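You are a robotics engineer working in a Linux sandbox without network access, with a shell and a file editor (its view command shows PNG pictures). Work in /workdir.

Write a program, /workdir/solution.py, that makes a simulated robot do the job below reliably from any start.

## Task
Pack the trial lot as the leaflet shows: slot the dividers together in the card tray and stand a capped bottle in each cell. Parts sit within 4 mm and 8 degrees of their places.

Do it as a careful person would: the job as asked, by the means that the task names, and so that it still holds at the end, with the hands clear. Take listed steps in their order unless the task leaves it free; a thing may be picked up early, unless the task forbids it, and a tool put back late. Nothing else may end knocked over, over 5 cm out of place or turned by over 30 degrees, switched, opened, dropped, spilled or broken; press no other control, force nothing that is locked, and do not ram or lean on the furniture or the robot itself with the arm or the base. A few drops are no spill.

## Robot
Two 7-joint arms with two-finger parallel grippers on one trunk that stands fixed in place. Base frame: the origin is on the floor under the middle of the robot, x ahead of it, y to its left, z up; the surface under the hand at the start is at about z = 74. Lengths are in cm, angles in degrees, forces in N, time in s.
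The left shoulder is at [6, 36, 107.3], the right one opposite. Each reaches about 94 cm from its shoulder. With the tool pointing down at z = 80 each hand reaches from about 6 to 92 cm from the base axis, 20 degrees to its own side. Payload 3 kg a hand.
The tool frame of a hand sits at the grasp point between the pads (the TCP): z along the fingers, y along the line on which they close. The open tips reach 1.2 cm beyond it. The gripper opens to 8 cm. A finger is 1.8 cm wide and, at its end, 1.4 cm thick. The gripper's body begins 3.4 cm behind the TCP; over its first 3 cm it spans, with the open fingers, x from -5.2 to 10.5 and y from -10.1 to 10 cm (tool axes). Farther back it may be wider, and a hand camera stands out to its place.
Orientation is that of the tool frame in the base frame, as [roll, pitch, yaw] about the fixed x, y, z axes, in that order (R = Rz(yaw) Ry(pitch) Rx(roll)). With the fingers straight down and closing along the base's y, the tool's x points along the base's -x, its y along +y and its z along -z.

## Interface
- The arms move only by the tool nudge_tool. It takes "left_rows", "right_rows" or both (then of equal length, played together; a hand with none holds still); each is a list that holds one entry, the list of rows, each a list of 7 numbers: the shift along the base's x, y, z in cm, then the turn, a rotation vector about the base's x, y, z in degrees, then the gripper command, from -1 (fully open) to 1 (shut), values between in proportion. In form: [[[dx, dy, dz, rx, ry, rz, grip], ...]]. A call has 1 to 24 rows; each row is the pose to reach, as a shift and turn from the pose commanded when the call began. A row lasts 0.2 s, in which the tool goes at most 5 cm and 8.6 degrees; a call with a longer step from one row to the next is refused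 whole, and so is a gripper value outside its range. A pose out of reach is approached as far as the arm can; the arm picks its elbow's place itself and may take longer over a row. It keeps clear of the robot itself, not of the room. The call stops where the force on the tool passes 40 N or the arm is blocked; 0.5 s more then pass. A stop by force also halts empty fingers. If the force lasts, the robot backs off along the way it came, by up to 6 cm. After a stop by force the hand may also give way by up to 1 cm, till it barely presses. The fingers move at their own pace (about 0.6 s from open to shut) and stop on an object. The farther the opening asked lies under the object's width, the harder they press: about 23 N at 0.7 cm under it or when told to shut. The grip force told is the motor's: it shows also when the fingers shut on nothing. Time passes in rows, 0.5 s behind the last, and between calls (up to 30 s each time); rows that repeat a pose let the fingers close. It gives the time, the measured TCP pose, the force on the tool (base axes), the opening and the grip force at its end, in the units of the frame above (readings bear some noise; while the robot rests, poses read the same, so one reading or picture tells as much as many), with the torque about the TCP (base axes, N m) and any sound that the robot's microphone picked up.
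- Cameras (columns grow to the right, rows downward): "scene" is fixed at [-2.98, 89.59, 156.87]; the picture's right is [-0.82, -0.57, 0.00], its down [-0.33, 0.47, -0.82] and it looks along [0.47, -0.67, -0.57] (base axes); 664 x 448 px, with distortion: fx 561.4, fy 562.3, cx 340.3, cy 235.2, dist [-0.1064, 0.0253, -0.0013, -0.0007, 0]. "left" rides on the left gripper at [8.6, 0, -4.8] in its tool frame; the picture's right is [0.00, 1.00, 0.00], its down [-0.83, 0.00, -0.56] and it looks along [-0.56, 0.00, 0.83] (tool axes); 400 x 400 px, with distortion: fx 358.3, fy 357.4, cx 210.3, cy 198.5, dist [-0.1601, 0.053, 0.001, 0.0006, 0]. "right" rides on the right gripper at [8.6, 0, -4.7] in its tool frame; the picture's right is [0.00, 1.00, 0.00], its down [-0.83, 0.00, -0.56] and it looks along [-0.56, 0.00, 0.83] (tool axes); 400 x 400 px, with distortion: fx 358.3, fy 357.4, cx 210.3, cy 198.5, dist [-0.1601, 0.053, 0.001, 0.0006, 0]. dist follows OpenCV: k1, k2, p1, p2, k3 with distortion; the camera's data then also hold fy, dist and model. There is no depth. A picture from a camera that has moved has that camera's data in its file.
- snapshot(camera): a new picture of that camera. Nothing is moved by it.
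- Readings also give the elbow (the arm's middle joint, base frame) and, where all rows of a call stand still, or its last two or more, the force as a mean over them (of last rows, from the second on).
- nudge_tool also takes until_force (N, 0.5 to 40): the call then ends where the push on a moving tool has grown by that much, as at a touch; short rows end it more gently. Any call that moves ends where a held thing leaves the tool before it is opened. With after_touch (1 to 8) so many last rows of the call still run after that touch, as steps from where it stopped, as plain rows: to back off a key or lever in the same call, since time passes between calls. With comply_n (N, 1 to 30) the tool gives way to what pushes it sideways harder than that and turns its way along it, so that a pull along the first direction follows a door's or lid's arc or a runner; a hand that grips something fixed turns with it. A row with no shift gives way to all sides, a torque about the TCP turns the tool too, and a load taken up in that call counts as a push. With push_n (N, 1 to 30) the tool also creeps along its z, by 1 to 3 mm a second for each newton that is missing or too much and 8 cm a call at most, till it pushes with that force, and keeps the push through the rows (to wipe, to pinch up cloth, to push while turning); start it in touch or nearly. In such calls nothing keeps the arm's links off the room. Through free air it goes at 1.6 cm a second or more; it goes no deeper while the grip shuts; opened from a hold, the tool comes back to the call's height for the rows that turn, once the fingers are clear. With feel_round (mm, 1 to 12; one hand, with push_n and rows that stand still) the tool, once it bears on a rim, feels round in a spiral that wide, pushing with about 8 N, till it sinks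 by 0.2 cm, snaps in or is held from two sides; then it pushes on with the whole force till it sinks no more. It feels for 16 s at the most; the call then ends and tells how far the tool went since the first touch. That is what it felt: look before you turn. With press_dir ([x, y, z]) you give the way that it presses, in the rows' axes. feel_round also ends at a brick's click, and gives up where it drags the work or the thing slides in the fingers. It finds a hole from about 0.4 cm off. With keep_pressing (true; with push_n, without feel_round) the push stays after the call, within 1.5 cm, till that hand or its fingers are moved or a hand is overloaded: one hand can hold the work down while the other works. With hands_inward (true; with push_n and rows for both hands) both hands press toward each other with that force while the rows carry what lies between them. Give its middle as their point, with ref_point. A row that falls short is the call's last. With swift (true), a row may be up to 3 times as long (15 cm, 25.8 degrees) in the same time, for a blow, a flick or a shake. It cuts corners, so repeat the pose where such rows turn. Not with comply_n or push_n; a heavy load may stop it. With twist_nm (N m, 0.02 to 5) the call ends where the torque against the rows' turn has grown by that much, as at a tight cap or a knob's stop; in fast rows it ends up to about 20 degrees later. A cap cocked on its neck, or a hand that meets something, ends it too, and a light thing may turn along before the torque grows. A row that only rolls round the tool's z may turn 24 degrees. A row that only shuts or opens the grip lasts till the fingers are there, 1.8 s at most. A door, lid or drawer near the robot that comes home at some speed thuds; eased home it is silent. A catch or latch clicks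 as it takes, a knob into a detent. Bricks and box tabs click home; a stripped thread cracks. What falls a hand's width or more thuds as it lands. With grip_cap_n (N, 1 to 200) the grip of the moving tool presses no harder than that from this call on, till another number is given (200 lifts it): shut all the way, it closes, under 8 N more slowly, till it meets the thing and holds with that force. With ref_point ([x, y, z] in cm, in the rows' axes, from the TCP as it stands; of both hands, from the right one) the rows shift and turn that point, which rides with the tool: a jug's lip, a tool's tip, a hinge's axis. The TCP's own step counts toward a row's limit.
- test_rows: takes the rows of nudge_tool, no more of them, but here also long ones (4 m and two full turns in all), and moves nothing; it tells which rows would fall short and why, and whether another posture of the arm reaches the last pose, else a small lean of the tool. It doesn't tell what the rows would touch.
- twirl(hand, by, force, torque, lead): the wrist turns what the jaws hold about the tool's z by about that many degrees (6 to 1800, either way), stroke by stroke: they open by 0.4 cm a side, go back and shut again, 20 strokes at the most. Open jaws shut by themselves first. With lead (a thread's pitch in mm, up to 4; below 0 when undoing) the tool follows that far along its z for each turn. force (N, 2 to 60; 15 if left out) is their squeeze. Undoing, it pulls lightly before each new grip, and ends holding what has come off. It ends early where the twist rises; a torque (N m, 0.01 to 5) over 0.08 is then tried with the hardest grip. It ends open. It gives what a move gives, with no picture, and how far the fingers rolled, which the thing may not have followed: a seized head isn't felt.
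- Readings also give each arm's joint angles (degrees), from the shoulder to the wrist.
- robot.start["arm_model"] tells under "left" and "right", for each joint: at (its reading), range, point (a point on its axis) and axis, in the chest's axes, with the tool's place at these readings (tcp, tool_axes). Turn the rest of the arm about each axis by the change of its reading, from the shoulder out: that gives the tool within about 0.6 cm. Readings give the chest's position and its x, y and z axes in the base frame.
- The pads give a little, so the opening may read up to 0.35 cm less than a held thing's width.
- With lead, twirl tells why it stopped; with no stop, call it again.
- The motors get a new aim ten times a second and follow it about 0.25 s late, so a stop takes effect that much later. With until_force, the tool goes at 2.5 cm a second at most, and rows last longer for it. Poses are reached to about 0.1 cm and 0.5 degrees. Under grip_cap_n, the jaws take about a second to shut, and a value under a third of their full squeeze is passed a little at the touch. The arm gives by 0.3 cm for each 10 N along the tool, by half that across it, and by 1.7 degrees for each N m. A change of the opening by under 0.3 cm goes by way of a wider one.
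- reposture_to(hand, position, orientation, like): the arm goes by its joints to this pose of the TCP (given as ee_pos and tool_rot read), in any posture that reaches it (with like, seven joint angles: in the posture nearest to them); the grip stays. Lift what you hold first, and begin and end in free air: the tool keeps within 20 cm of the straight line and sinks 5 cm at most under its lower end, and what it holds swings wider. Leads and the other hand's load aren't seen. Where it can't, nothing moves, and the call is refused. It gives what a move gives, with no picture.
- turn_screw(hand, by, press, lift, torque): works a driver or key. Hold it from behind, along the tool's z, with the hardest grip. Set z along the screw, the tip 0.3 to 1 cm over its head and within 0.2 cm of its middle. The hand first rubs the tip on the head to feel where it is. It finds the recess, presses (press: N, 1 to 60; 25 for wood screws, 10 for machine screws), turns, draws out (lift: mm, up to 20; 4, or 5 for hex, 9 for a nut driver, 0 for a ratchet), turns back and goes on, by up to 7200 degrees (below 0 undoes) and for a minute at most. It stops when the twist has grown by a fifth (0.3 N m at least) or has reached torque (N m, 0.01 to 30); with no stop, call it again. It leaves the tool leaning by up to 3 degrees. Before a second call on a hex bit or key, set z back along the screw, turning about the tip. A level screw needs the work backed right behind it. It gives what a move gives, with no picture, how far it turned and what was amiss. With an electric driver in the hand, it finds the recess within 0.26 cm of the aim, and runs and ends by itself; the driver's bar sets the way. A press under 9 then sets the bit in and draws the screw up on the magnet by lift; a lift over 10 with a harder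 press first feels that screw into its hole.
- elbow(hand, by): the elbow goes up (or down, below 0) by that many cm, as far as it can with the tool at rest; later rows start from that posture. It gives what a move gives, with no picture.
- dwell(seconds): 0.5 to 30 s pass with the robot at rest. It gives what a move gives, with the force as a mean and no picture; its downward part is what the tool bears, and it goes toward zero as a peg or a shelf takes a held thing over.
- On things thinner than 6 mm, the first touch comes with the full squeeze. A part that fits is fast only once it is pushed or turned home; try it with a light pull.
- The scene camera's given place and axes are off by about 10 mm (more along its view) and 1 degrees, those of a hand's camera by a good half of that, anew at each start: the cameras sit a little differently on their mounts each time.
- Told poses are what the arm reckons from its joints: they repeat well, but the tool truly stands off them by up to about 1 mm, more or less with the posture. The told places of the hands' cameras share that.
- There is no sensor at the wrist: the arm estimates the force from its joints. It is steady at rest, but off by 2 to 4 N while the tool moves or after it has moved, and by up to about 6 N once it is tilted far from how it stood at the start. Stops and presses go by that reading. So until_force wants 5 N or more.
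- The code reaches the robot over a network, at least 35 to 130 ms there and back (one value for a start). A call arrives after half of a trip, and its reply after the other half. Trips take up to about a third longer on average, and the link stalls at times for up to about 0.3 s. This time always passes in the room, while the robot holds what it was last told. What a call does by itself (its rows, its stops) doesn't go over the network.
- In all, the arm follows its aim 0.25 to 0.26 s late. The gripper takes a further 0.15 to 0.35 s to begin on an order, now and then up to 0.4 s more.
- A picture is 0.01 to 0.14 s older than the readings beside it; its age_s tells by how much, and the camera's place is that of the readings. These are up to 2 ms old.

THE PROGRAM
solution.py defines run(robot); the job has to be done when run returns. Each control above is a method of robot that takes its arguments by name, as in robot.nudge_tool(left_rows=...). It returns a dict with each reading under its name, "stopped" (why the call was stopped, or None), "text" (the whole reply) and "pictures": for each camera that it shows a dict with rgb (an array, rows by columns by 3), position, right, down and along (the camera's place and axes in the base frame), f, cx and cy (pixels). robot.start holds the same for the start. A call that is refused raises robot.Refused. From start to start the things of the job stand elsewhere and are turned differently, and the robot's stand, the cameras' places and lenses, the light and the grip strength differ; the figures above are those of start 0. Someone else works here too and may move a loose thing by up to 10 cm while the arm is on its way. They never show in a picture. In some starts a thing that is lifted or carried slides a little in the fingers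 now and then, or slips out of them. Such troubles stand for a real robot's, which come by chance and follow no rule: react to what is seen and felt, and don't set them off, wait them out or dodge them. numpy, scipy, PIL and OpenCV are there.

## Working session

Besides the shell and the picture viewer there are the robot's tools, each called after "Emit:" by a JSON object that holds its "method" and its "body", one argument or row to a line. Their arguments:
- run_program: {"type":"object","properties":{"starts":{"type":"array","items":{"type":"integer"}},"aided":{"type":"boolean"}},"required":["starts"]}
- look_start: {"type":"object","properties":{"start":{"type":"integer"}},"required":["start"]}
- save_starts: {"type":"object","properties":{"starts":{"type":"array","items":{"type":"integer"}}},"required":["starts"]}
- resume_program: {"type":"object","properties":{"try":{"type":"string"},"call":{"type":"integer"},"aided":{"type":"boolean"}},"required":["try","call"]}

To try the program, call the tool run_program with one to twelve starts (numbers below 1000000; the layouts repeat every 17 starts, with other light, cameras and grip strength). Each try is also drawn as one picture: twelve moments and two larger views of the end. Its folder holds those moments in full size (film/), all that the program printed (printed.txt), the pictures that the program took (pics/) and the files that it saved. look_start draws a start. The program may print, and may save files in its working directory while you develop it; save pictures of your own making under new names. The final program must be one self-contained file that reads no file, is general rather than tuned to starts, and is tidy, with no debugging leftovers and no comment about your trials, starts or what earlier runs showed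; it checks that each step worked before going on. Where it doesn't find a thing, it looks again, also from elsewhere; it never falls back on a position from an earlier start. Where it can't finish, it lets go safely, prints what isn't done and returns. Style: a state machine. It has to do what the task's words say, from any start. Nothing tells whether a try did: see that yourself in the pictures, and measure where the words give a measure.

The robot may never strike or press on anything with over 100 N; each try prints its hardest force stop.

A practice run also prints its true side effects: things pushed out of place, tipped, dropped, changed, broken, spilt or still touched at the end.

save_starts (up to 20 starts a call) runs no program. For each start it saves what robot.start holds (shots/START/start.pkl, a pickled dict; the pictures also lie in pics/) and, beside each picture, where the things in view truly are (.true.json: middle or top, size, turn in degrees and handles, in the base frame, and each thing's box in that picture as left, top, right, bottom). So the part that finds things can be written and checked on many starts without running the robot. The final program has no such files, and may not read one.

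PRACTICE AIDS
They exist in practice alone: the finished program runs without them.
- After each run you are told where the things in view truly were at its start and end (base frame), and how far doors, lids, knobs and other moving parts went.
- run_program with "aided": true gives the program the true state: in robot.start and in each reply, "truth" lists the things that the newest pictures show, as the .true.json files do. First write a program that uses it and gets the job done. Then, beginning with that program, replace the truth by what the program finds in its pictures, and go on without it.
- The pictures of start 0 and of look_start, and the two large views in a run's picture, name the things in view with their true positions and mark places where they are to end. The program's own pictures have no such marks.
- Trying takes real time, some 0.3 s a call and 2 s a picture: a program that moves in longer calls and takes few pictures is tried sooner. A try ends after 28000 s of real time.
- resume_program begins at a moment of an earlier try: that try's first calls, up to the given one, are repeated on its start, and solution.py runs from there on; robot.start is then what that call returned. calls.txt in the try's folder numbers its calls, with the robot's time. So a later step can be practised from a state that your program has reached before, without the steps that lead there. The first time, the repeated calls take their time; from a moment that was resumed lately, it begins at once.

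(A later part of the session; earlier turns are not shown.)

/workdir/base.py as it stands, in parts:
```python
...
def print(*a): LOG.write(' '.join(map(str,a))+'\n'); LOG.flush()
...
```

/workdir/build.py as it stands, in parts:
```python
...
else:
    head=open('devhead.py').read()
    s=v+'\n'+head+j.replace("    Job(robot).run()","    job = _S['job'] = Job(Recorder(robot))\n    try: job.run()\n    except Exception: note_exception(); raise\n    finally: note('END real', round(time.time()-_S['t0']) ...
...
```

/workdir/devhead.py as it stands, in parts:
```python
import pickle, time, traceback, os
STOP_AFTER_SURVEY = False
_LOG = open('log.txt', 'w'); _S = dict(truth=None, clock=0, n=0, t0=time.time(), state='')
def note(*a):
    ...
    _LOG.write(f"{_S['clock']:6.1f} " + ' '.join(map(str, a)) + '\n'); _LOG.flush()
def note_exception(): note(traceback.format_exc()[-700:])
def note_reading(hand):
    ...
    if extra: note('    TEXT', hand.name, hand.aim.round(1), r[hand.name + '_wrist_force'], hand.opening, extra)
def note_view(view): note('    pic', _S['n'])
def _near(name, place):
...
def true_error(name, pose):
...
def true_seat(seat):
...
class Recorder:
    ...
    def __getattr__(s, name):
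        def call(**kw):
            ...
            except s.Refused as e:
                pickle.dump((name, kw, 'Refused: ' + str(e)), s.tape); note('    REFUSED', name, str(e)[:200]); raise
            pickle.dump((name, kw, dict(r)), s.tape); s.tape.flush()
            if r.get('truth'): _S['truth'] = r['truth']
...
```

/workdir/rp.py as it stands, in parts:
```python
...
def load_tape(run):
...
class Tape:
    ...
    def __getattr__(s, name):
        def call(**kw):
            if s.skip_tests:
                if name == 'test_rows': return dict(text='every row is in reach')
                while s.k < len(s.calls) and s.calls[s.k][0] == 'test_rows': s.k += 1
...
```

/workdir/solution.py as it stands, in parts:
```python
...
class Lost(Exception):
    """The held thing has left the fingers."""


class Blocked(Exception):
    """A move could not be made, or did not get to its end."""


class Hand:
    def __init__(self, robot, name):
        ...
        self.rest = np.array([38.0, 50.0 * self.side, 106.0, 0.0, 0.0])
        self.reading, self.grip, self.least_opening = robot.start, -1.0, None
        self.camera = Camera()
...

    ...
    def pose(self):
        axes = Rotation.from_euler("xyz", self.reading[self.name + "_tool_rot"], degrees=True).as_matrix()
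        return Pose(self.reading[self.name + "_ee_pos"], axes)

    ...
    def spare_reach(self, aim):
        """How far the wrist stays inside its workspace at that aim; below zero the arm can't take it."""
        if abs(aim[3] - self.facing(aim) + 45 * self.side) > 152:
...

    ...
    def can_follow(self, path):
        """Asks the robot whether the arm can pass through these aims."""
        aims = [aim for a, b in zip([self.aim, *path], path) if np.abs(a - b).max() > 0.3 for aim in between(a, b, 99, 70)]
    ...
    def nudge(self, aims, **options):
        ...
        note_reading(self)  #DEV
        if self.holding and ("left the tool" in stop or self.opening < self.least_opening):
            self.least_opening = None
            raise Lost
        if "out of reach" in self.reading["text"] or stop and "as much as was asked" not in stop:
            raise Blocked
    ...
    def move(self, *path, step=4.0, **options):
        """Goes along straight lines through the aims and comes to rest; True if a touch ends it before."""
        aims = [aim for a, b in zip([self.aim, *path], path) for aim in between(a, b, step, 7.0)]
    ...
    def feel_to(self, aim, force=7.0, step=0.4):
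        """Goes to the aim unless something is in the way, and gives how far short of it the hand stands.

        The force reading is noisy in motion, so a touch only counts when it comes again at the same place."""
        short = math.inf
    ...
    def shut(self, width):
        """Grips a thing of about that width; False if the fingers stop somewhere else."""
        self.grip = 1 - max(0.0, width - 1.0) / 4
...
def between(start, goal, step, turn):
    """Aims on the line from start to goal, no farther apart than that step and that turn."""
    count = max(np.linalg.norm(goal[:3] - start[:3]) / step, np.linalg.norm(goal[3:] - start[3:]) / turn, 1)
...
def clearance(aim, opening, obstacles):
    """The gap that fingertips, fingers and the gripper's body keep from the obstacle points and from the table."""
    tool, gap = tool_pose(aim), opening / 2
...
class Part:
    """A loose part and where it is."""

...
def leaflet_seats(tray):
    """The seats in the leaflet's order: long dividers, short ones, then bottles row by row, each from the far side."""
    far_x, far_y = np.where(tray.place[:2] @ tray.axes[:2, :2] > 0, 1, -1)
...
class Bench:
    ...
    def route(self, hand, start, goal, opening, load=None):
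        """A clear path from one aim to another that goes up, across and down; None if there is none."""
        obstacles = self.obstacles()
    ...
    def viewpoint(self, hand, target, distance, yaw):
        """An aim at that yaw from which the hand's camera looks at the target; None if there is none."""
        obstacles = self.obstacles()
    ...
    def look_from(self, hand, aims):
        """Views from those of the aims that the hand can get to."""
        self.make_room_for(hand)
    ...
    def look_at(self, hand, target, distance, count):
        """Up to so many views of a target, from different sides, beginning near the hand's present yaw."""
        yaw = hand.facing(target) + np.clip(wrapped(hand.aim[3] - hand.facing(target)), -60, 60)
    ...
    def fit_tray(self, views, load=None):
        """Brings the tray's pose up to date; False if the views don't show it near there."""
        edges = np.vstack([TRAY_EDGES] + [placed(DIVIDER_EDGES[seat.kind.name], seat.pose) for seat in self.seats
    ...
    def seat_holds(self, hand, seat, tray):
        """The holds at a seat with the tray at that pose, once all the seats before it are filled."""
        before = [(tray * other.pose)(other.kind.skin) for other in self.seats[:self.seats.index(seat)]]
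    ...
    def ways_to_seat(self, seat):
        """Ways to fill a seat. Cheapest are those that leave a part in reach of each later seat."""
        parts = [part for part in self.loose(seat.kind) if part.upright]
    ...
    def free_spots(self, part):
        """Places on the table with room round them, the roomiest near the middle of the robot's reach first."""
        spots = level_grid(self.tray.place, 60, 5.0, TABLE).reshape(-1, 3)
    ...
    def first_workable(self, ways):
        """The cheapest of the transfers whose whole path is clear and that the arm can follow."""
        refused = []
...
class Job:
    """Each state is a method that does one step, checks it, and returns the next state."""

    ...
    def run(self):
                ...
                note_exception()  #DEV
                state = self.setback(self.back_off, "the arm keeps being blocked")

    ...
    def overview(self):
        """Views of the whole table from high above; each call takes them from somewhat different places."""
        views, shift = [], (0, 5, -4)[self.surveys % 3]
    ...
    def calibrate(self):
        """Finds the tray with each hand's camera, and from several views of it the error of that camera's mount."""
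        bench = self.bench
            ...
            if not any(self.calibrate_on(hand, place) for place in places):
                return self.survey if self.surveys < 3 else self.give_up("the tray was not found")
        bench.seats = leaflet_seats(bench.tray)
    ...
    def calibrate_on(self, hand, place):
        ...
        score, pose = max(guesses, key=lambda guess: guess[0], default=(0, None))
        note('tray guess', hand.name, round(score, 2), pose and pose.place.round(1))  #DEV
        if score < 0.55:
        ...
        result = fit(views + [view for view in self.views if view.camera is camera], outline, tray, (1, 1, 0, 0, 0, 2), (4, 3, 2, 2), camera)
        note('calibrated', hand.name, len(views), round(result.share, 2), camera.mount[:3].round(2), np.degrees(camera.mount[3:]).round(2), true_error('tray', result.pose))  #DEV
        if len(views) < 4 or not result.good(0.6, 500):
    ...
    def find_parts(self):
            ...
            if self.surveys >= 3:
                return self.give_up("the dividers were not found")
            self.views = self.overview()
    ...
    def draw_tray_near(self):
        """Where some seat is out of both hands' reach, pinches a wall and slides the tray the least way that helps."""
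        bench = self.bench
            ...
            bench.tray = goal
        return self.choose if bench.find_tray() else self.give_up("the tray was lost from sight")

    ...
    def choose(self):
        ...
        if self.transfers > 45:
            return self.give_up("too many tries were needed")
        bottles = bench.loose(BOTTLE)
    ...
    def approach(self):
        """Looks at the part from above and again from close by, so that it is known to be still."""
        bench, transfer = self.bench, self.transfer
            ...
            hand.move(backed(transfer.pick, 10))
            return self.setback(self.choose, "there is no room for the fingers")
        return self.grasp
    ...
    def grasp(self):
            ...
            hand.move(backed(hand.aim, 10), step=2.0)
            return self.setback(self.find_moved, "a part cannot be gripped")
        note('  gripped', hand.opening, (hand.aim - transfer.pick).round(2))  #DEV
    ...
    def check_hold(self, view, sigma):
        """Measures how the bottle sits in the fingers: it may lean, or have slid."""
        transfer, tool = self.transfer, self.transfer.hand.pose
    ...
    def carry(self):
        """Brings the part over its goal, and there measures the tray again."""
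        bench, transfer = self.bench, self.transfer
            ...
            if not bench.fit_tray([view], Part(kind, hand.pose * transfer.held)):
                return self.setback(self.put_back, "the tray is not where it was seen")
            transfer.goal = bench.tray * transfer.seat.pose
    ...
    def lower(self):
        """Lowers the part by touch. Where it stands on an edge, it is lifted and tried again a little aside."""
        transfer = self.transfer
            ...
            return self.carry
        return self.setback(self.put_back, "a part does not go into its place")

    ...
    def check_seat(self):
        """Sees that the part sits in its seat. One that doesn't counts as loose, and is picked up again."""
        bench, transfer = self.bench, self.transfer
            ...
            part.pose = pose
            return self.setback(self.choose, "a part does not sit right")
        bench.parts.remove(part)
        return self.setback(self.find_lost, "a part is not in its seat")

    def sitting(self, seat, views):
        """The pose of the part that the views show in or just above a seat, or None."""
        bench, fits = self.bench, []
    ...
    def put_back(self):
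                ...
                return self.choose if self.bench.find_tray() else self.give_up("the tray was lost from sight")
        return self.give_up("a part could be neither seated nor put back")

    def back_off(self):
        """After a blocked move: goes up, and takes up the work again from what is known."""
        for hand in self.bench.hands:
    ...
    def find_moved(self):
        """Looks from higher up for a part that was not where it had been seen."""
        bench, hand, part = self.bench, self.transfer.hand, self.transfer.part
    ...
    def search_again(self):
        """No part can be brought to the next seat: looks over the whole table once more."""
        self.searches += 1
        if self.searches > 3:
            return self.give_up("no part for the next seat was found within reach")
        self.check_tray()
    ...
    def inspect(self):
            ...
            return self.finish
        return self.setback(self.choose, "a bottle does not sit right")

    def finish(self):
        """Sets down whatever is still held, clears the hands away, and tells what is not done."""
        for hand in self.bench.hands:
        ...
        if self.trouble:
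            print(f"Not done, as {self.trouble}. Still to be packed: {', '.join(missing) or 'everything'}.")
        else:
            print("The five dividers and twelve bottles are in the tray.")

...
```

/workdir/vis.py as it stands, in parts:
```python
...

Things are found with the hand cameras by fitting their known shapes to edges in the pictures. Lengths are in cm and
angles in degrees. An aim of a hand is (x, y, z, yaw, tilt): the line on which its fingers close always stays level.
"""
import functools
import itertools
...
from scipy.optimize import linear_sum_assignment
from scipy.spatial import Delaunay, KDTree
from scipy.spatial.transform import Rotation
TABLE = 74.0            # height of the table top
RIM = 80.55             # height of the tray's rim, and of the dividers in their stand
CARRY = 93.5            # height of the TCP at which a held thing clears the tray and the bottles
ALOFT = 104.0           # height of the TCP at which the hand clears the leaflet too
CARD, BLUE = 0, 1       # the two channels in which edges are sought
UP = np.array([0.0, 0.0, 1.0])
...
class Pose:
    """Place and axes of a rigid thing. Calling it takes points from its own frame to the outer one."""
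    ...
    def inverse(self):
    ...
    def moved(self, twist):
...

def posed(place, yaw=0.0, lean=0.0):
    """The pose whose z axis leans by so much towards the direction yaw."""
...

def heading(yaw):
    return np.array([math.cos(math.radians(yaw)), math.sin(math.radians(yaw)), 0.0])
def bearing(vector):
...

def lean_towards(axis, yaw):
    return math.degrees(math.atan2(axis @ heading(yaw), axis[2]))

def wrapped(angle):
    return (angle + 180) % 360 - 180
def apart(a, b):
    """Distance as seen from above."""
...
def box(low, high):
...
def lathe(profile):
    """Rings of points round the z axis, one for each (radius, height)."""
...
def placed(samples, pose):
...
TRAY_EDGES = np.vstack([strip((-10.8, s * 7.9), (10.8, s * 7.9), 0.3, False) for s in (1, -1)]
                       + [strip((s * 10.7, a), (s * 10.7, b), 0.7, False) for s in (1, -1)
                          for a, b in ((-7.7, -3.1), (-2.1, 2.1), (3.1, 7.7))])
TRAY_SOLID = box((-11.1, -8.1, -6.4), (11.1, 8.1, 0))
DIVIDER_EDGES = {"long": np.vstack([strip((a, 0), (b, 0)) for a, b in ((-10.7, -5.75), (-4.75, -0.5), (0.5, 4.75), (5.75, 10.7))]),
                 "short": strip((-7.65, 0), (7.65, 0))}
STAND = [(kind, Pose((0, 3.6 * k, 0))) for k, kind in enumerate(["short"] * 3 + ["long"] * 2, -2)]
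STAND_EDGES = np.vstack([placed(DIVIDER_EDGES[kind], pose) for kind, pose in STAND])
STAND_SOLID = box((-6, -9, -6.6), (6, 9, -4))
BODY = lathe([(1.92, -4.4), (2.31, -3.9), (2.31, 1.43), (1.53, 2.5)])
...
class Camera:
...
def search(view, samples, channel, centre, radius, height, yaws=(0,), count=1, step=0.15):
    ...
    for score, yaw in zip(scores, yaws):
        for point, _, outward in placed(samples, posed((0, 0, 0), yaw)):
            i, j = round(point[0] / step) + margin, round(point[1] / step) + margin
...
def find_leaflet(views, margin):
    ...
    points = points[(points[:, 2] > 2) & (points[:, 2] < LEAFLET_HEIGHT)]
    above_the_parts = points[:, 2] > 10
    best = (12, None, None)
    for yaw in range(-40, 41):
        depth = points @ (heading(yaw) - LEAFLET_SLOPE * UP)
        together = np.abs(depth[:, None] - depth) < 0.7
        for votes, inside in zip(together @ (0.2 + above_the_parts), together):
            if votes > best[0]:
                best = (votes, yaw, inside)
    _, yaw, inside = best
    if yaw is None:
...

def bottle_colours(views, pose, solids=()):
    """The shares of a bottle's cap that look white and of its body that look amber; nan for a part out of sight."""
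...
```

View /workdir/tmp/a.png

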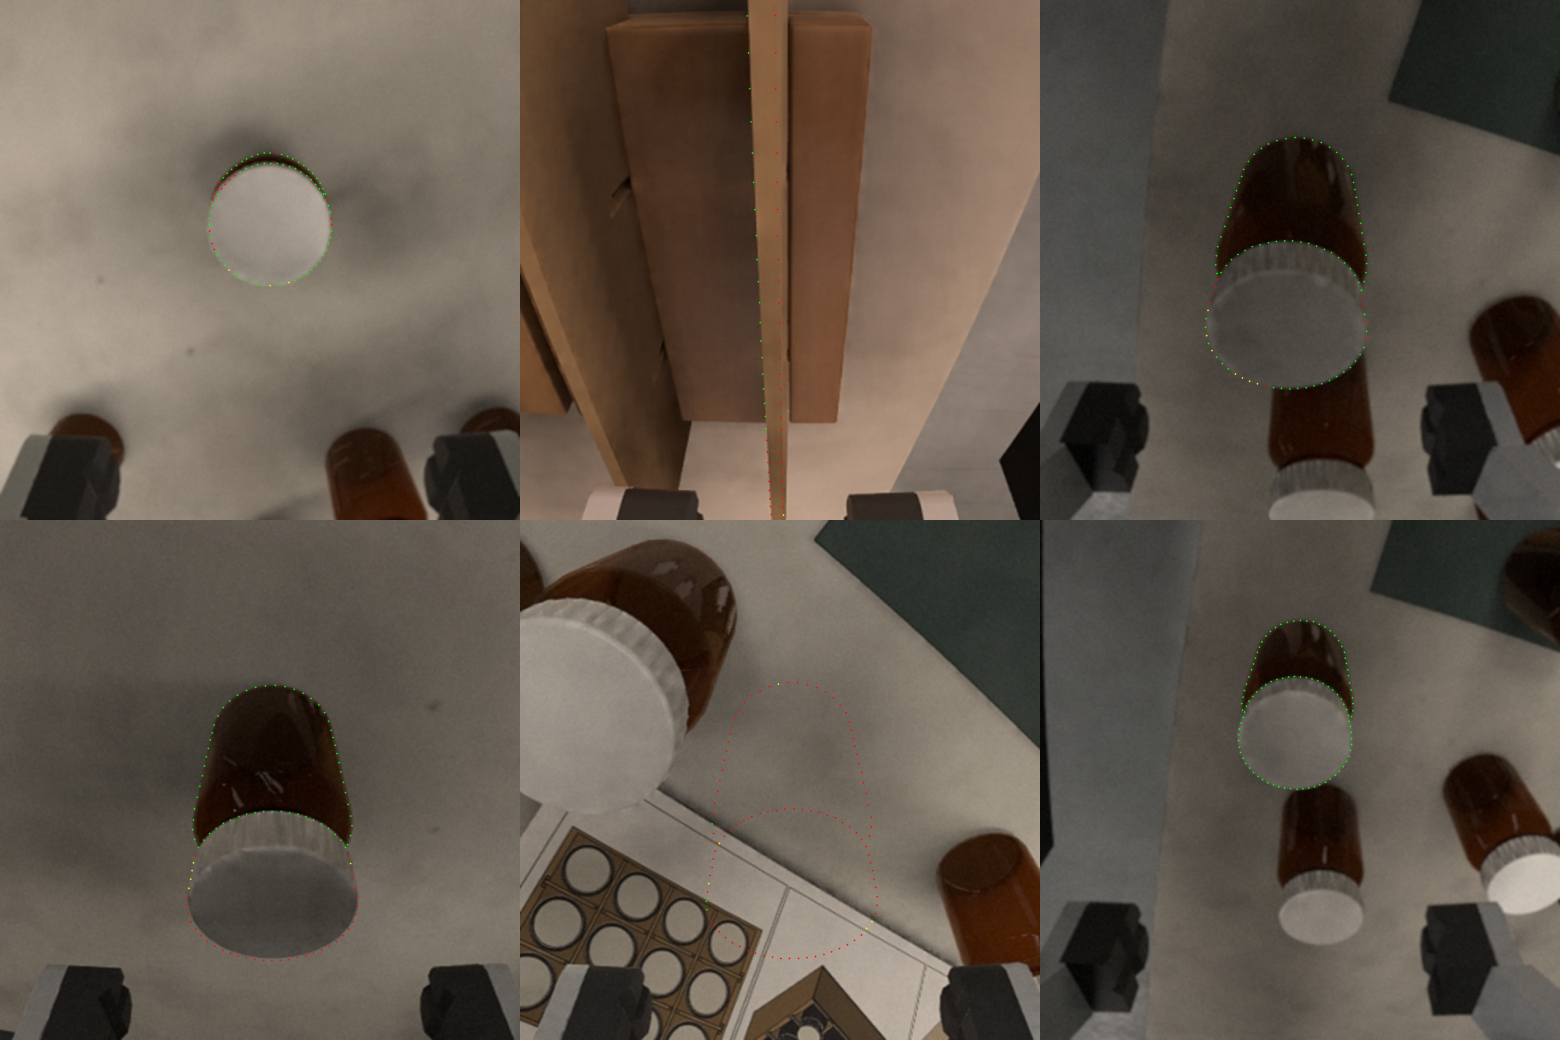

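```bash
cd /workdir && grep -v "pic \|as much as\|fit_tray 0.[6-9]\|sitting" runs/009_start4/log.txt | awk '$1>880' | cut -c1-220 | head -60; grep "PLAN" runs/009_start4/log.txt | tail -12 | cut -c1-150; ls runs/009_start4/film; python3 - <<'EOF'
import sys; sys.path.insert(0,'/workdir')
import rp
s,c=rp.load_tape('009_start4')
for n,k,r in c[-30:]:
    if isinstance(r,dict) and r.get('truth'): last=r['truth']
seen=set()
for n,k,r in c[-80:]:
    if isinstance(r,dict):
        for t in r.get('truth') or []:
            if 'bottle' in t['name'] and t['tilt']>20 and str(t['centre']) not in seen: seen.add(str(t['centre'])); print(r.get('clock'), t)
EOF
```

```text
 884.9   sight [-0.05 -0.08  0.04] 0.1 <err [-0.16  0.01  0.04] tilt 0>
 886.7   sight [-0.02 -0.   -0.  ] 0.3 <err [-0.18  0.    0.04] tilt 0>
 886.7 STATE grasp
 890.8   gripped 3.98 [-0.05  0.05 -0.    0.03  0.  ]
 893.5   hold [0.75, 0.59] [ 0.03  0.05 -0.01] 0.5 <err [-0.06 -0.   -0.02] tilt 0>
 893.5 STATE carry
 897.2   hold [0.75, 0.54] [ 0.01  0.   -0.  ] 0.0 <err [-0.06 -0.06 -0.02] tilt 1>
 897.2 STATE lower
 898.8   entry [0.03 0.08 8.04 0.35 0.28] <err [-0.08  0.03  0.04] tilt 1>
 903.8   lowered 0.2 [-0.05 -0.06  0.04 -0.24 -0.22]
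 903.8 STATE release
 907.6 STATE check_seat
 907.6 STATE choose
 912.4     test_rows left hand would fall short: row 2, 5 (row 2: the arm would meet the other arm; short by 0.5 cm and 0.0 degrees; another posture of the arm reaches the last pose)
 912.4   refused left [ 34. -35.  82. -75.   0.] [ 49.   6.  83. -75.  -0.] True True
 912.4     test_rows left hand would fall short: row 2, 5 (row 2: the arm would meet the other arm; short by 0.5 cm and 1.0 degrees; another posture of the arm reaches the last pose)
 912.4   refused left [  34.  -35.   82. -120.    0.] [ 49.   6.  83. -75.  -0.] True True
 912.4     test_rows left hand would fall short: row 1, 4 (row 1: the arm would meet the other arm; short by 0.5 cm and 0.0 degrees; another posture of the arm reaches the last pose)
 912.4   refused left [ 34. -35.  82. -30.   0.] [ 49.   6.  83. -75.  -0.] True True
 912.4     test_rows left hand would fall short: row 2, 5 (row 2: the arm would meet the other arm; short by 0.5 cm and 0.0 degrees; another posture of the arm reaches the last pose)
 912.4   refused left [ 34. -35.  82. -75.   0.] [49.  6. 83. 15. -0.] True True
 912.4     test_rows left hand would fall short: row 3, 6 (row 3: the arm would meet the other arm; short by 0.5 cm and 1.0 degrees; another posture of the arm reaches the last pose)
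 912.4   refused left [  34.  -35.   82. -165.    0.] [ 49.   6.  83. -75.  -0.] True True
 912.4     test_rows left hand would fall short: row 1, 4 (row 1: the arm would meet the other arm; short by 0.5 cm and 0.0 degrees; another posture of the arm reaches the last pose)
 912.4   refused left [ 34. -35.  82. -30.   0.] [49.  6. 83. 15. -0.] True True
 912.4     test_rows left hand would fall short: row 2, 5 (row 2: the arm would meet the other arm; short by 0.5 cm and 1.0 degrees; another posture of the arm reaches the last pose)
 912.4   refused left [ 34. -35.  82. -97.   0.] [  49.    6.   83. -165.   -0.] True True
 912.4     test_rows left hand would fall short: row 1, 4 (row 1: the arm would meet the other arm; short by 0.5 cm and 0.0 degrees; another posture of the arm reaches the last pose)
 912.4   refused left [ 34. -35.  82.  15.   0.] [49.  6. 83. 15.  0.] True True
 912.4     test_rows left hand would fall short: row 3, 6 (row 3: the arm would meet the other arm; short by 0.5 cm and 1.0 degrees; another posture of the arm reaches the last pose)
 912.4   refused left [  34.  -35.   82. -142.    0.] [  49.    6.   83. -165.   -0.] True True
 912.4     test_rows left hand would fall short: row 1, 4 (row 1: the arm would meet the other arm; short by 0.5 cm and 0.0 degrees; another posture of the arm reaches the last pose)
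 912.4   refused left [ 34. -35.  82.  15.   0.] [ 49.   6.  83. -75.   0.] True True
 912.4 PLAN 14 left bottle seat -8 [ 33.8 -35.   82.1 -75.   -8. ] [ 48.9   5.7  82.7 -75.   -8.2]
 912.4 STATE approach
 921.5   sight [-0.01  0.03  0.02] 0.3 <err [ 0.01  0.2  -0.01] tilt 0>
 923.5   sight [-0.   -0.02  0.06] 0.3 <err [0.01 0.18 0.05] tilt 0>
 923.5 STATE grasp
 927.5   gripped 4.03 [ 0.04  0.03 -0.01 -0.08 -0.  ]
 930.1   hold [1.0, 1.0] [-0.06  0.02  0.17] 0.8 <err [0.01 0.26 0.14] tilt 0>
 930.1 STATE carry
 934.6   hold [0.71, 0.33] [-0.   -0.   -0.01] 0.0 <err [-0.07  0.27  0.2 ] tilt 1>
 934.6 STATE lower
 936.2   entry [ 0.03 -0.06  8.02  0.11  0.11] <err [-0.04  0.19  0.12] tilt 1>
 942.3   lowered 0.34 [ 0.06  0.    0.18  0.08 -0.09]
 942.3 STATE release
 946.0 STATE check_seat
 946.0 STATE choose
 950.6 PLAN 15 right bottle aside -45 [ 64.1 -50.6  76.3  96.2  44.7] [ 52.2 -34.2  82.1  22.5 -45. ]
 950.6 STATE approach
 956.7   moved 4.0 None [ 64.53 -54.29  76.33]
 958.1 SETBACK find_moved a part is not where it was seen
 958.1 STATE find_moved
 963.5   watch [([64.6, -55.6, 76.4], 88, -85)] loose 2
 963.5 STATE choose
 963.5 PLAN 15 right bottle aside -45 [ 64.9 -59.3  76.5 -84.8  43.2] [ 52.2 -34.2  82.1  22.5 -45. ]
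 963.5 STATE approach
 972.0   watch [([64.6, -55.6, 76.5], 90, -85)] loose 2
 972.0   sight [ 0.05 -0.02  0.19] 90.2 <err [ 0.05 -0.05  0.15] tilt 90>
 973.8   watch [([64.6, -55.8, 76.6], 90, -85)] loose 2
 647.8 PLAN 7 right bottle seat 0 [ 53.8 -18.3  82.3  37.6   0. ] [55.3 -4.1 82.7 15.1  0.1]
 673.9 PLAN 8 right bottle seat 0 [ 53.1 -27.6  82.1  15.2   0. ] [52.7 -8.7 82.7 15.2  0.1]
 718.6 PLAN 8 right bottle seat 0 [ 40.7 -55.1  82.1  -7.2   0. ] [52.8 -8.7 82.7 15.3  0.1]
 745.4 PLAN 9 right bottle seat 0 [ 81.  -32.8  82.2  60.2   0. ] [5.600e+01 7.600e+00 8.270e+01 1.052e+02 1.000e-01]
 777.0 PLAN 10 right bottle seat 8 [ 35.2 -43.9  82.1  -7.3   8. ] [53.4  3.1 82.7 15.2  8.1]
 813.9 PLAN 11 left bottle seat 0 [ 34.1 -25.9  82.1 -74.7   0. ] [ 50.8  -1.4  82.7 -74.7  -0.1]
 850.0 PLAN 12 right bottle seat 0 [ 43.8 -25.1  82.1  37.6   0. ] [48.3 -5.9 82.7 15.1  0.1]
 880.0 PLAN 13 right bottle seat 0 [ 31.9 -12.4  82.1  60.    0. ] [5.15e+01 1.03e+01 8.27e+01 1.05e+02 1.00e-01]
 912.4 PLAN 14 left bottle seat -8 [ 33.8 -35.   82.1 -75.   -8. ] [ 48.9   5.7  82.7 -75.   -8.2]
 950.6 PLAN 15 right bottle aside -45 [ 64.1 -50.6  76.3  96.2  44.7] [ 52.2 -34.2  82.1  22.5 -45. ]
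 963.5 PLAN 15 right bottle aside -45 [ 64.9 -59.3  76.5 -84.8  43.2] [ 52.2 -34.2  82.1  22.5 -45. ]
 998.3 PLAN 15 right bottle seat 0 [ 52.1 -34.3  82.1  15.1   0. ] [46.3  1.2 82.7 15.1  0. ]
00_0s.png
01_33s.png
02_62s.png
03_108s.png
04_159s.png
05_252s.png
06_318s.png
07_442s.png
08_613s.png
09_804s.png
10_897s.png
11_1032s.png
903.8 {'name': 'capped bottle', 'centre': [64.6, -55.6, 76.4], 'size': [4.7, 4.7, 8.8], 'yaw': -175.0, 'tilt': 90, 'foot_top_z': [73.0, 79.7]}
None {'name': 'capped bottle', 'centre': [46.7, -15.9, 76.6], 'size': [4.7, 4.7, 8.8], 'yaw': -109.0, 'tilt': 90, 'foot_top_z': [73.3, 79.8]}
977.8 {'name': 'capped bottle', 'centre': [64.6, -55.6, 76.3], 'size': [4.7, 4.7, 8.8], 'yaw': -175.0, 'tilt': 90, 'foot_top_z': [73.0, 79.7]}
981.2 {'name': 'capped bottle', 'centre': [64.6, -55.6, 93.3], 'size': [4.7, 4.7, 8.8], 'yaw': -174.0, 'tilt': 90, 'foot_top_z': [90.0, 96.7]}
```

View /workdir/runs/009_start4/film.png

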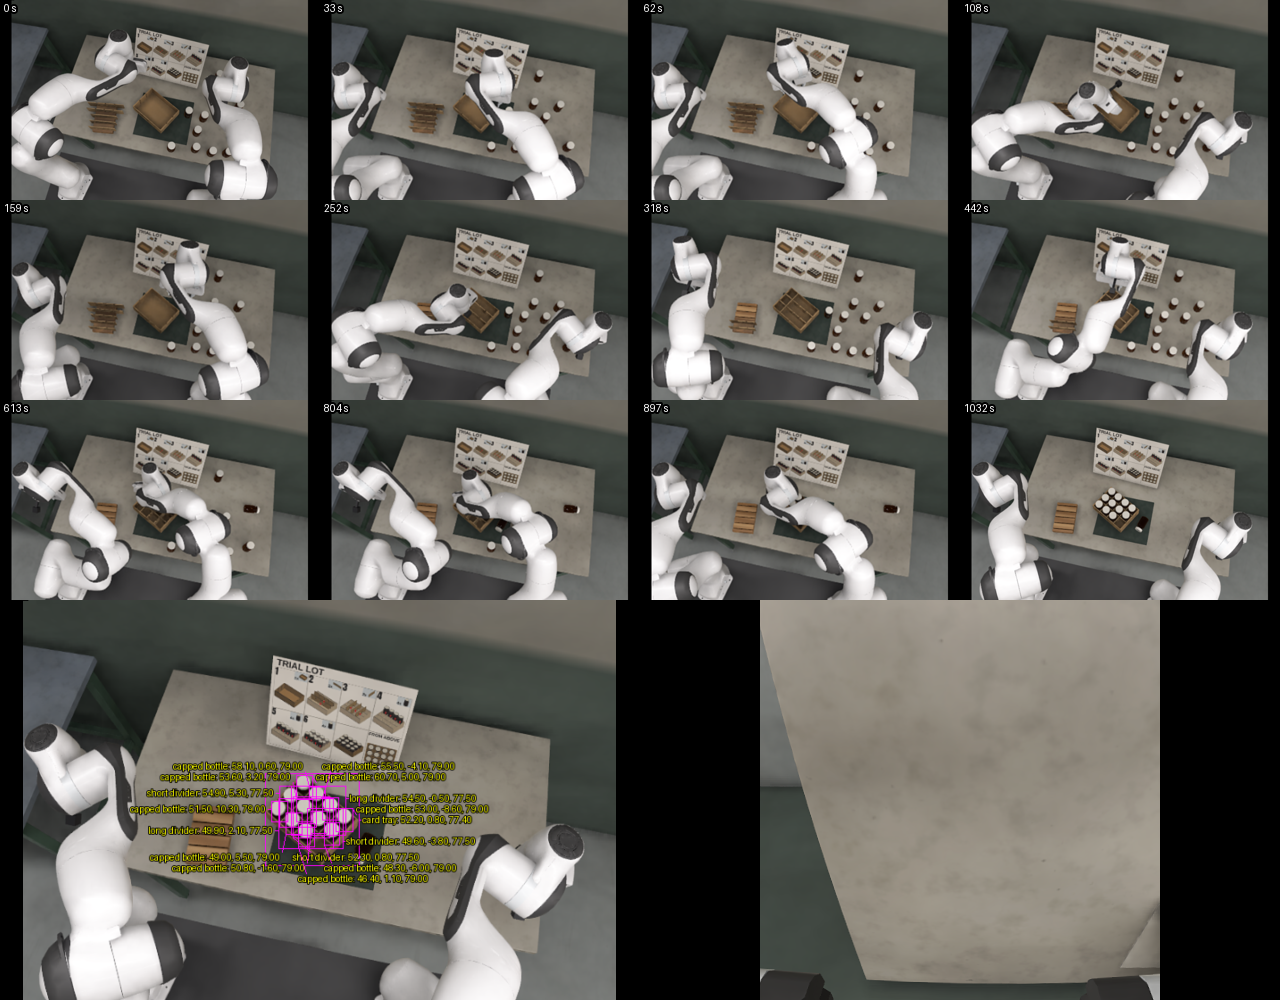

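```bash
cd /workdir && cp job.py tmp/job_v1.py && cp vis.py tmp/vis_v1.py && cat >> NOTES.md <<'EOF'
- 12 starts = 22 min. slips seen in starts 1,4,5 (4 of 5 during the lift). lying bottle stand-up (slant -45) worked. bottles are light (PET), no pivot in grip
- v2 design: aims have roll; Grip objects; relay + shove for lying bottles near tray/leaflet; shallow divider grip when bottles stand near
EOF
python3 - <<'EOF'
s=open('vis.py').read()
def rep(a,b):
    global s
    assert s.count(a)==1,(s.count(a),a); s=s.replace(a,b)
def between(a,b,new):
    global s
    i=s.index(a); j=s.index(b,i) if b else len(s); s=s[:i]+new+s[j:]
rep('''An aim of a hand is (x, y, z, yaw, tilt): the line on which its fingers close always stays level.''',
    '''An aim of a hand is (x, y, z, yaw, tilt, roll), where roll is the slope of the line on which the
fingers close and tilt is the turn about that line away from pointing down.''')
between('def posed(','def heading','''def posed(place=(0, 0, 0), yaw=0.0, lean=0.0, roll=0.0):
    """The pose whose z axis leans by so much towards the direction yaw, and is then rolled about that direction."""
    c, s, cl, sl, cr, sr = (f(math.radians(angle)) for angle in (yaw, lean, roll) for f in (math.cos, math.sin))
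    return Pose(place, np.dot([[c, -s * cr, s * sr], [s, c * cr, -c * sr], [0, sr, cr]],
                              [[cl, 0, sl], [0, 1, 0], [-sl, 0, cl]]))


def tool_pose(aim):
    return posed(aim[:3], aim[3], aim[4] + 180, aim[5])


''')
between('def lean_towards','def wrapped','')
rep('''        together = np.abs(depth[:, None] - depth) < 0.7
        for votes, inside in zip(together @ (0.2 + above_the_parts), together):
            if votes > best[0]:
                best = (votes, yaw, inside)
''','''        counts, edges = np.histogram(depth, np.arange(40, 130, 0.2), weights=0.2 + (points[:, 2] > 10))
        votes = np.convolve(counts, np.ones(7), "same")
        if votes.max() > best[0]:
            best = (votes.max(), yaw, np.abs(depth - edges[np.argmax(votes)] - 0.1) < 0.7)
''')
rep('''    above_the_parts = points[:, 2] > 10
''','')
between('def bottle_colours',None,'''def white(colours):
    red, _, blue = np.moveaxis(colours, -1, 0)
    return (blue > 0.4) & (red > 0.85 * blue) & (red < 1.15 * blue)


def bottle_colours(views, pose, solids=()):
    """The shares of a bottle's cap that look white and of its body that look amber; nan for a part out of sight."""
    cap, body = [], []
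    for view in views:
        cap_in_front = pose.inverse()(view.eye.place)[2] > 2.0
        points = pose(CAP_CORE)[view.shows(pose(CAP_CORE), [*solids, *([] if cap_in_front else [pose(BODY)])])]
        cap += list(white(sample(view.colours, view.project(points))))
        points = pose(BODY_CORE)[view.shows(pose(BODY_CORE), [*solids, pose(CAP * (1.1, 1.1, 1.0))])]
        body += list(amber(sample(view.colours, view.project(points))))
    return [np.mean(part) if len(part) >= 8 else math.nan for part in (cap, body)]


def standing_bottles(views, taken):
    """Poses of the upright bottles on the table that the views show, other than those near the poses taken."""
    found = []
    for view in views:
        corners = view.at_height(box((0, 0), np.subtract(view.rgb.shape[1::-1], (0, 30))), TABLE + 8.8)
        centre, radius = (corners.min(axis=0) + corners.max(axis=0)) / 2, min(40, np.ptp(corners, axis=0).max() / 2)
        for score, top in search(view, CAP_EDGES, BLUE, centre, radius, TABLE + 8.8, count=24, step=0.2):
            pose = Pose(top.place - 4.4 * UP)
            if score < 0.45 or any(apart(pose.place, other.place) < 3.5 for other in [*taken, *found]):
                continue
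            showing = [other for other in views if other.shows(pose(CAP_CORE)).mean() > 0.3]
            if bottle_colours(showing, pose)[1] > 0.4:
                result = fit(showing, bottle_outline(), pose, (0.5, 0.5, 0.1, 0.5, 0.5, 0), (9, 6, 4, 3, 2, 2))
                cap, body = bottle_colours(showing, result.pose)
                if result.good(0.45, 25) and cap > 0.7 and body > 0.55:
                    found.append(result.pose)
    return found


def lying_bottles(views, solids):
    """Poses of the bottles that lie on the table where the given solids leave a patch of amber unexplained."""
    found = []
    for view in views:
        cover = [*solids, *(pose(BODY * 1.15) for pose in found)]
        patches = cv2.morphologyEx(view.free(cover) & amber(view.colours), cv2.MORPH_OPEN, np.ones((7, 7)))
        _, _, stats, middles = cv2.connectedComponentsWithStats(patches)
        for area, place in zip(stats[1:, -1], view.at_height(middles, TABLE + 2.35)[1:]):
            if not 8 < area * (np.linalg.norm(place - view.eye.place) / view.focal[0]) ** 2 < 90:
                continue
            showing = [other for other in views if other.shows(place + box((-3, -3, 0), (3, 3, 0))).all()]
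            showing = sorted(showing, key=lambda other: np.linalg.norm(other.eye.place - place))[:3]
            guesses = [posed(place + 1.1 * heading(yaw), yaw, 90) for yaw in range(0, 360, 20)]
            fits = [fit(showing, bottle_outline(solids), guess, (0.1, 1, 1, 8, 1.5, 0), (12, 9, 6, 4, 3, 2, 2))
                    for guess in guesses if np.prod(bottle_colours(showing, guess, solids)) > 0.3]
            best = max(fits, key=lambda result: result.count, default=Fit(None))
            if best.good(0.6, 35) and np.prod(bottle_colours(showing, best.pose, solids)) > 0.5:
                found += [best.pose] * all(apart(best.pose.place, pose.place) > 4 for pose in found)
    return found
''')
open('vis.py','w').write(s)
EOF
cat > job.py <<'EOF'
from vis import *  #DEV


# ---------------------------------------------------------------- the hands

class Lost(Exception):
    """The held thing has left the fingers."""


class Blocked(Exception):
    """A move could not be made, or did not get to its end."""


class Hand:
    def __init__(self, robot, name):
        self.robot, self.name, self.side = robot, name, 1 if name == "left" else -1
        self.shoulder = np.array([6.0, 36.0 * self.side, 107.3])
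        self.rest = np.array([38.0, 50.0 * self.side, 106.0, 0.0, 0.0, 0.0])
        self.reading, self.command, self.least_opening = robot.start, -1.0, None
        self.camera = Camera()
        self.eye = self.pose.inverse() * View(robot.start["pictures"][name], self.camera, self.pose, 8.0).told

    @property
    def pose(self):
        axes = Rotation.from_euler("xyz", self.reading[self.name + "_tool_rot"], degrees=True).as_matrix()
        return Pose(self.reading[self.name + "_ee_pos"], axes)

    @property
    def aim(self):
        return self.aim_for(self.pose)

    @property
    def opening(self):
        return self.reading[self.name + "_opening"]

    @property
    def holding(self):
        return self.least_opening is not None

    def facing(self, place):
        return bearing(np.subtract(place[:3], self.shoulder))

    def aim_for(self, tool):
        """The aim for a pose of the tool, with its yaw counted round the way that the last joint can turn."""
        middle = self.facing(tool.place) - 45 * self.side
        tilt, roll = math.atan2(tool.axes[2, 0], -tool.axes[2, 2]), math.asin(np.clip(tool.axes[2, 1], -1, 1))
        return np.array([*tool.place, middle + wrapped(tool.yaw - middle), math.degrees(tilt), math.degrees(roll)])

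    def spare_reach(self, aim):
        """How far the wrist stays inside its workspace at that aim; below zero the arm can't take it."""
        if abs(aim[3] - self.facing(aim) + 45 * self.side) > 152 or abs(aim[4]) > 75 or abs(aim[5]) > 35:
            return -1.0
        axis = tool_pose(aim).axes[:, 2]
        flange = aim[:3] - 21.0 * axis - self.shoulder
        along = flange @ axis
        wrist = math.hypot(along, np.linalg.norm(flange - along * axis) - 8.8)
        return min(71.0 - wrist, wrist - 23.5)

    def rows(self, aims):
        pose, turn, rows = self.pose, np.zeros(3), []
        for aim in aims:
            short = Rotation.from_matrix(tool_pose(aim).axes @ pose.axes.T).as_rotvec(degrees=True)
            long = short * (1 - 360 / max(np.linalg.norm(short), 1e-6))
            turn = short if np.linalg.norm(short - turn) < np.linalg.norm(long - turn) else long
            rows.append(np.r_[aim[:3] - pose.place, turn, self.command].tolist())
        return {self.name + "_rows": [rows]}

    def can_follow(self, path):
        """Asks the robot whether the arm can pass through these aims."""
        legs = [(a, b) for a, b in zip([self.aim, *path], path) if np.abs(a - b).max() > 0.3]
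        aims = [aim for a, b in legs for aim in between(a, b, 99, 70)]
        try:
            return not aims or "every row is in reach" in self.robot.test_rows(**self.rows(aims[:24]))["text"]
        except self.robot.Refused:
            return False

    def nudge(self, aims, **options):
        self.reading = self.robot.nudge_tool(**self.rows(aims), **options)
        stop = self.reading["stopped"] or ""
        note_reading(self)  #DEV
        if self.holding and ("left the tool" in stop or self.opening < self.least_opening):
            self.least_opening = None
            raise Lost
        if "out of reach" in self.reading["text"] or stop and "as much as was asked" not in stop:
            raise Blocked
        return bool(stop)

    def move(self, *path, step=4.0, **options):
        """Goes along straight lines through the aims and comes to rest; True if a touch ends it before."""
        aims = [aim for a, b in zip([self.aim, *path], path) for aim in between(a, b, step, 7.0)]
        for k in range(0, len(aims), 22):
            part = aims[k:k + 22]
            if self.nudge(part + part[-1:] * 2, **options):
                return True
        return False

    def feel_to(self, aim, force=7.0, step=0.4):
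        """Goes to the aim unless something is in the way, and gives how far short of it the hand stands.

        The force reading is noisy in motion, so a touch only counts when it comes again at the same place."""
        short = math.inf
        for _ in range(5):
            touched = self.move(aim, step=step, until_force=force)
            before, short = short, np.linalg.norm(self.pose.place - aim[:3])
            if not touched or short < 0.3 or before - short < 0.3:
                break
        return short

    def open(self, opening):
        self.command, self.least_opening = 1 - opening / 4, None
        self.nudge([self.aim] * 2)

    def shut(self, width):
        """Grips a thing of about that width; False if the fingers stop somewhere else."""
        self.command = 1 - max(0.0, width - 1.0) / 4
        self.nudge([self.aim] * 3)
        if max(0.08, width - 0.4) < self.opening < width + 0.3:
            self.least_opening = max(0.06, width - 0.5)
        return self.holding

    def look(self):
        picture = self.robot.snapshot(camera=self.name)["pictures"][self.name]
        note_view()  #DEV
        return View(picture, self.camera, self.pose, self.opening)


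def between(start, goal, step, turn):
    """Aims on the line from start to goal, no farther apart than that step and that turn."""
    count = max(np.linalg.norm(goal[:3] - start[:3]) / step, np.linalg.norm(goal[3:] - start[3:]) / turn, 1)
    return list(np.linspace(start, goal, math.ceil(count) + 1)[1:])


def raised(aim, height):
    return np.r_[aim[:2], max(aim[2], height), aim[3:]]


def shifted(aim, shift):
    return aim + np.r_[shift, 0, 0, 0]


def backed(aim, distance):
    return shifted(aim, -distance * tool_pose(aim).axes[:, 2])


def box_distance(points, low, high):
    return np.linalg.norm(np.maximum(np.maximum(low - points, points - high), 0), axis=1).min(initial=99.0)


def clearance(aim, opening, obstacles):
    """The gap that fingertips, fingers and the gripper's body keep from the obstacle points and from the table."""
    tool, gap = tool_pose(aim), opening / 2
    points = tool.inverse()(obstacles)
    points[:, 1] = np.abs(points[:, 1])
    lows = np.array([(-0.9, gap, -1.2), (-1.3, gap, -3.4), (-5.2, 0, -24)])
    highs = np.array([(0.9, gap + 1.4, 1.2), (1.3, gap + 3.0, -1.2), (10.5, 10, -3.4)])
    slopes = np.array([tool.axes[2, 0], -abs(tool.axes[2, 1]), tool.axes[2, 2]])
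    lowest = aim[2] + np.minimum(lows * slopes, highs * slopes).sum(axis=1).min()
    return min(lowest - TABLE, *(box_distance(points, low, high) for low, high in zip(lows, highs)))


# ---------------------------------------------------------------- the parts and their places

class Grip:
    """A way to hold a part: at a height on its axis, with the tool slanted against that axis and a little short of it."""

    def __init__(self, height, slant, width, spread, cost, short=0.0):
        self.tool = posed(height * UP, lean=slant + 180) * Pose(-short * UP)
        self.width, self.opening, self.cost = width, width + spread, cost


class Kind:
    """A kind of part: its extent, points on its surface, and the grips with which it can be put into the tray."""

    def __init__(self, name, low, high, skin, grips):
        self.name, self.low, self.high, self.skin, self.grips = name, np.array(low), np.array(high), skin, grips


def divider_kind(name, half):
    skin = np.array([(x, 0, z) for x in np.linspace(-half, half, 22) for z in (0, -2.9, -5.8)])
    grips = [Grip(height, slant, 0.3, 1.9, cost + 2 * abs(slant))
             for height, cost in ((-0.9, 0), (-0.4, 45)) for slant in (0, 8, -8, 15, -12, 21, 27)]
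    return Kind(name, (-half, -0.15, -5.8), (half, 0.15, 0), skin, grips)


DIVIDERS = {"long": divider_kind("long", 10.7), "short": divider_kind("short", 7.65)}
BOTTLE = Kind("bottle", (-2.3, -2.3, -4.4), (2.3, 2.3, 4.4),
              lathe([(2.3, -4.4), (2.3, -2.5), (2.3, -0.5), (2.3, 1.5), (2.05, 3.1), (2.05, 4.4), (0.8, 4.4)])[::3],
              [Grip(3.7, slant, 4.0, 2.2, 2 * abs(slant)) for slant in (0, 8, -8, 15, -12, 21, -18, 27, -25, -33)])
RIGHTING_GRIPS = [Grip(3.7, slant, 4.0, spread, cost + more, short)          # suit a bottle both lying and standing
                  for slant, cost in ((-45, 0), (-38, 10), (-55, 10), (-65, 30), (65, 30), (72, 40))
                  for spread, short, more in ((2.2, 0.0, 0), (1.1, 0.4, 30))]
LIFTING_GRIPS = [Grip(height, slant, width, 1.2, abs(abs(slant) - 90), 0.6)  # only take a fallen bottle elsewhere
                 for height, width in ((3.7, 4.0), (0.0, 4.55), (-2.8, 4.55))
                 for slant in (-40, -55, -70, -90, -110, 70, 90, 110, 125, 140)]
TRAY_SKIN = np.vstack([TRAY_EDGES[::2, 0] - depth * UP for depth in (0, 1.7, 3.4, 5)])
STAND_SKIN = np.array([(x, y, -4.0) for x in np.linspace(-6, 6, 9) for y in np.linspace(-9, 9, 13)])
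ENTRY_SHIFTS = ((0, 0), (0, 0), (0.2, 0), (-0.2, 0), (0, 0.25), (0, -0.25))


class Part:
    """A loose part and where it is."""

    def __init__(self, kind, pose):
        self.kind, self.pose = kind, pose

    @property
    def upright(self):
        return self.pose.lean < 12

    @property
    def skin(self):
        return self.pose(self.kind.skin)

    def frames(self, yaw=0.0):
        """Its pose, spun about its axis in the ways that make no difference to it."""
        if self.kind is not BOTTLE:
            return [self.pose, self.pose * posed(yaw=180)]
        if self.upright:
            return [self.pose * posed(yaw=spin + yaw - self.pose.yaw) for spin in np.arange(0, 360, 22.5)]
        level = posed(self.pose.place, bearing(self.pose.axes[:, 2]), self.pose.lean)
        return [level * posed(yaw=spin) for spin in range(0, 360, 12)]


class Seat:
    """The place of a part in the tray, and the spins about its axis at which the fingers have room there."""

    def __init__(self, kind, pose, spins):
        self.kind, self.pose, self.spins, self.filled = kind, pose, spins, False


def leaflet_seats(tray):
    """The seats in the leaflet's order: long dividers, short ones, then bottles row by row, each from the far side."""
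    far_x, far_y = np.where(tray.place[:2] @ tray.axes[:2, :2] > 0, 1, -1)
    return ([Seat(DIVIDERS["long"], Pose((0, 2.63 * far_y * k, -0.2)), (0, 180)) for k in (1, -1)]
            + [Seat(DIVIDERS["short"], posed((5.25 * far_x * k, 0, -0.2), 90), (0, 180)) for k in (1, 0, -1)]
            + [Seat(BOTTLE, Pose((5.25 * far_x * k, 5.26 * far_y * row, -1.55)), (45, 135, 225, 315))
               for row in (1, 0, -1) for k in (1.5, 0.5, -0.5, -1.5)])


class Transfer:
    """A planned move of one part, from the pose origin to the pose goal, which may be that of a seat."""

    def __init__(self, hand, part, grip, origin, goal, seat):
        self.hand, self.part, self.grip, self.origin, self.goal, self.seat = hand, part, grip, origin, goal, seat
        self.held = grip.tool.inverse()     # the part's pose in the tool frame
        self.tries = 0

    @property
    def pick(self):
        return self.hand.aim_for(self.origin * self.grip.tool)

    @property
    def place(self):
        return self.hand.aim_for(self.goal * self.held.inverse())

    @property
    def load(self):
        return Part(self.part.kind, self.held)


# ---------------------------------------------------------------- what is known of the table

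class Bench:
    def __init__(self, robot):
        self.hands = [Hand(robot, name) for name in ("left", "right")]
        self.leaflet = np.zeros((0, 3))
        self.tray = self.stand = None
        self.seats, self.parts = [], []
        self.footholds = []     # places where something stood, so that there is table between them

    def loose(self, kind):
        return [part for part in self.parts if part.kind is kind]

    def packed(self):
        return [Part(seat.kind, self.tray * seat.pose) for seat in self.seats if seat.filled]

    def over_tray(self, place, margin=0.0):
        return bool(np.all(np.abs(self.tray.inverse()(place)[:2]) < np.array([11.1, 8.1]) + margin))

    def off_table(self, places):
        """How far the places lie outside the area that is known to be table; below zero inside it."""
        sides = ConvexHull(np.array(self.footholds)[:, :2], qhull_options="QJ").equations
        return (np.asarray(places)[..., :2] @ sides[:, :2].T + sides[:, 2]).max(axis=-1)

    def obstacles(self, but=None):
        fixed = [pose(skin) for pose, skin in ((self.tray, TRAY_SKIN), (self.stand, STAND_SKIN)) if pose]
        return np.vstack([self.leaflet, *fixed, *(part.skin for part in self.parts + self.packed() if part is not but)])

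    def nearest_hand(self, place):
        return min(self.hands, key=lambda hand: apart(hand.shoulder, place))

    # ---- getting about

    def route(self, hand, start, goal, opening, load=None):
        """A clear path from one aim to another that goes up, across and down; None if there is none."""
        obstacles = self.obstacles()

        def clear(aim):
            if load:
                points = (tool_pose(aim) * load.pose).inverse()(obstacles)
                if box_distance(points, load.kind.low, load.kind.high) < 0.3:
                    return False
            return hand.spare_reach(aim) > -0.5 and clearance(aim, opening, obstacles) > 0.3

        for inward, height in ((0, CARRY), (12, CARRY), (0, ALOFT), (12, ALOFT), (24, CARRY)):
            ends = [raised(start, height), raised(goal, height)]
            detour = [shifted(aim, -inward * heading(hand.facing(aim))) for aim in ends if inward]
            path = [ends[0], *detour, ends[1]]
            if all(clear(aim) for a, b in zip(path, path[1:]) for aim in between(a, b, 3, 12)):
                return path + [goal]
        return None

    def travel(self, hand, goal, load=None, step=4.0):
        path = self.route(hand, hand.aim, goal, hand.opening, load)
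        if path is None:
            raise Blocked
        hand.move(*path, step=step)

    def park(self, hand):
        if np.linalg.norm(hand.aim[:3] - hand.rest[:3]) > 1:
            hand.move(*self.route(hand, hand.aim, hand.rest, hand.opening) or (raised(hand.aim, ALOFT), hand.rest))

    def make_room_for(self, hand):
        for other in self.hands:
            if other is not hand:
                self.park(other)

    # ---- looking

    def viewpoint(self, hand, target, distance, yaw):
        """An aim at that yaw from which the hand's camera looks at the target; None if there is none."""
        obstacles = self.obstacles()
        for tilt in (22, 12, 0, -10, -20):
            tool = posed(yaw=yaw, lean=tilt + 180)
            centre = (tool * hand.eye.moved(hand.camera.mount))((0, -0.1 * distance, distance))
            aim = hand.aim_for(Pose(target - centre, tool.axes))
            if aim[2] > CARRY - 2 and hand.spare_reach(aim) > 0.5 and clearance(aim, 8.0, obstacles) > 2:
                return aim
        return None

    def look_from(self, hand, aims):
        """Views from those of the aims that the hand can get to."""
        self.make_room_for(hand)
        for aim in aims:
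            path = None if aim is None else self.route(hand, hand.aim, aim, hand.opening)
            if path and hand.can_follow(path):
                hand.move(*path)
                yield hand.look()

    def look_at(self, target, distance, count, hand=None):
        """Up to so many views of a target, from different sides, beginning near the hand's present yaw."""
        hand = hand or self.nearest_hand(target)
        yaw = hand.facing(target) + np.clip(wrapped(hand.aim[3] - hand.facing(target)), -60, 60)
        aims = (self.viewpoint(hand, target + side * heading(yaw + 90), far, yaw + turn)
                for far in (distance, distance + 10) for turn, side in ((0, 0), (-40, -3), (40, 3), (-80, 0), (80, 0)))
        return list(itertools.islice(self.look_from(hand, aims), count))

    def fit_tray(self, views, load=None):
        """Brings the tray's pose up to date; False if the views don't show it near there."""
        edges = np.vstack([TRAY_EDGES] + [placed(DIVIDER_EDGES[seat.kind.name], seat.pose) for seat in self.seats
                                          if seat.filled and seat.kind is not BOTTLE])
        solids = [part.pose(TOP * (1.1, 1.1, 1.0)) for part in self.parts + self.packed() if part.kind is BOTTLE]
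        if load and load.kind is BOTTLE:
            solids.append(load.pose(BODY * 1.05))
        elif load:
            solids.append(load.pose(box(load.kind.low - (0.3, 0.2, 1.5), load.kind.high + 0.2)))
        result = fit(views, card_outline(edges, solids), self.tray, (0.2, 0.2, 0, 0, 0, 0.7), (8, 5, 3, 2, 2))
        note('fit_tray', round(float(result.share), 2), round(result.count), (self.tray.inverse() * result.pose).place[:2].round(2), round((self.tray.inverse() * result.pose).yaw, 2), true_error('tray', result.pose))  #DEV
        if result.good(0.45, 30):
            self.tray = result.pose
        return result.good(0.45, 30)

    def find_tray(self):
        """Finds the tray again after it may have been moved; gives the views that show it."""
        views, last = self.look_at(self.tray.place, 34, 2), self.tray
        for view in views:
            self.tray = search(view, TRAY_EDGES[::2], CARD, last.place, 13, RIM, last.yaw + np.arange(-44, 45, 2))[0][1]
            if self.fit_tray(views):
                return views
        self.tray = last
        return views if self.fit_tray(views) else []

    def find_dividers(self, place):
        """Looks near a place for the stand, with the dividers that have not yet been taken from it."""
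        slots, yaws = STAND, np.arange(0, 360, 2)
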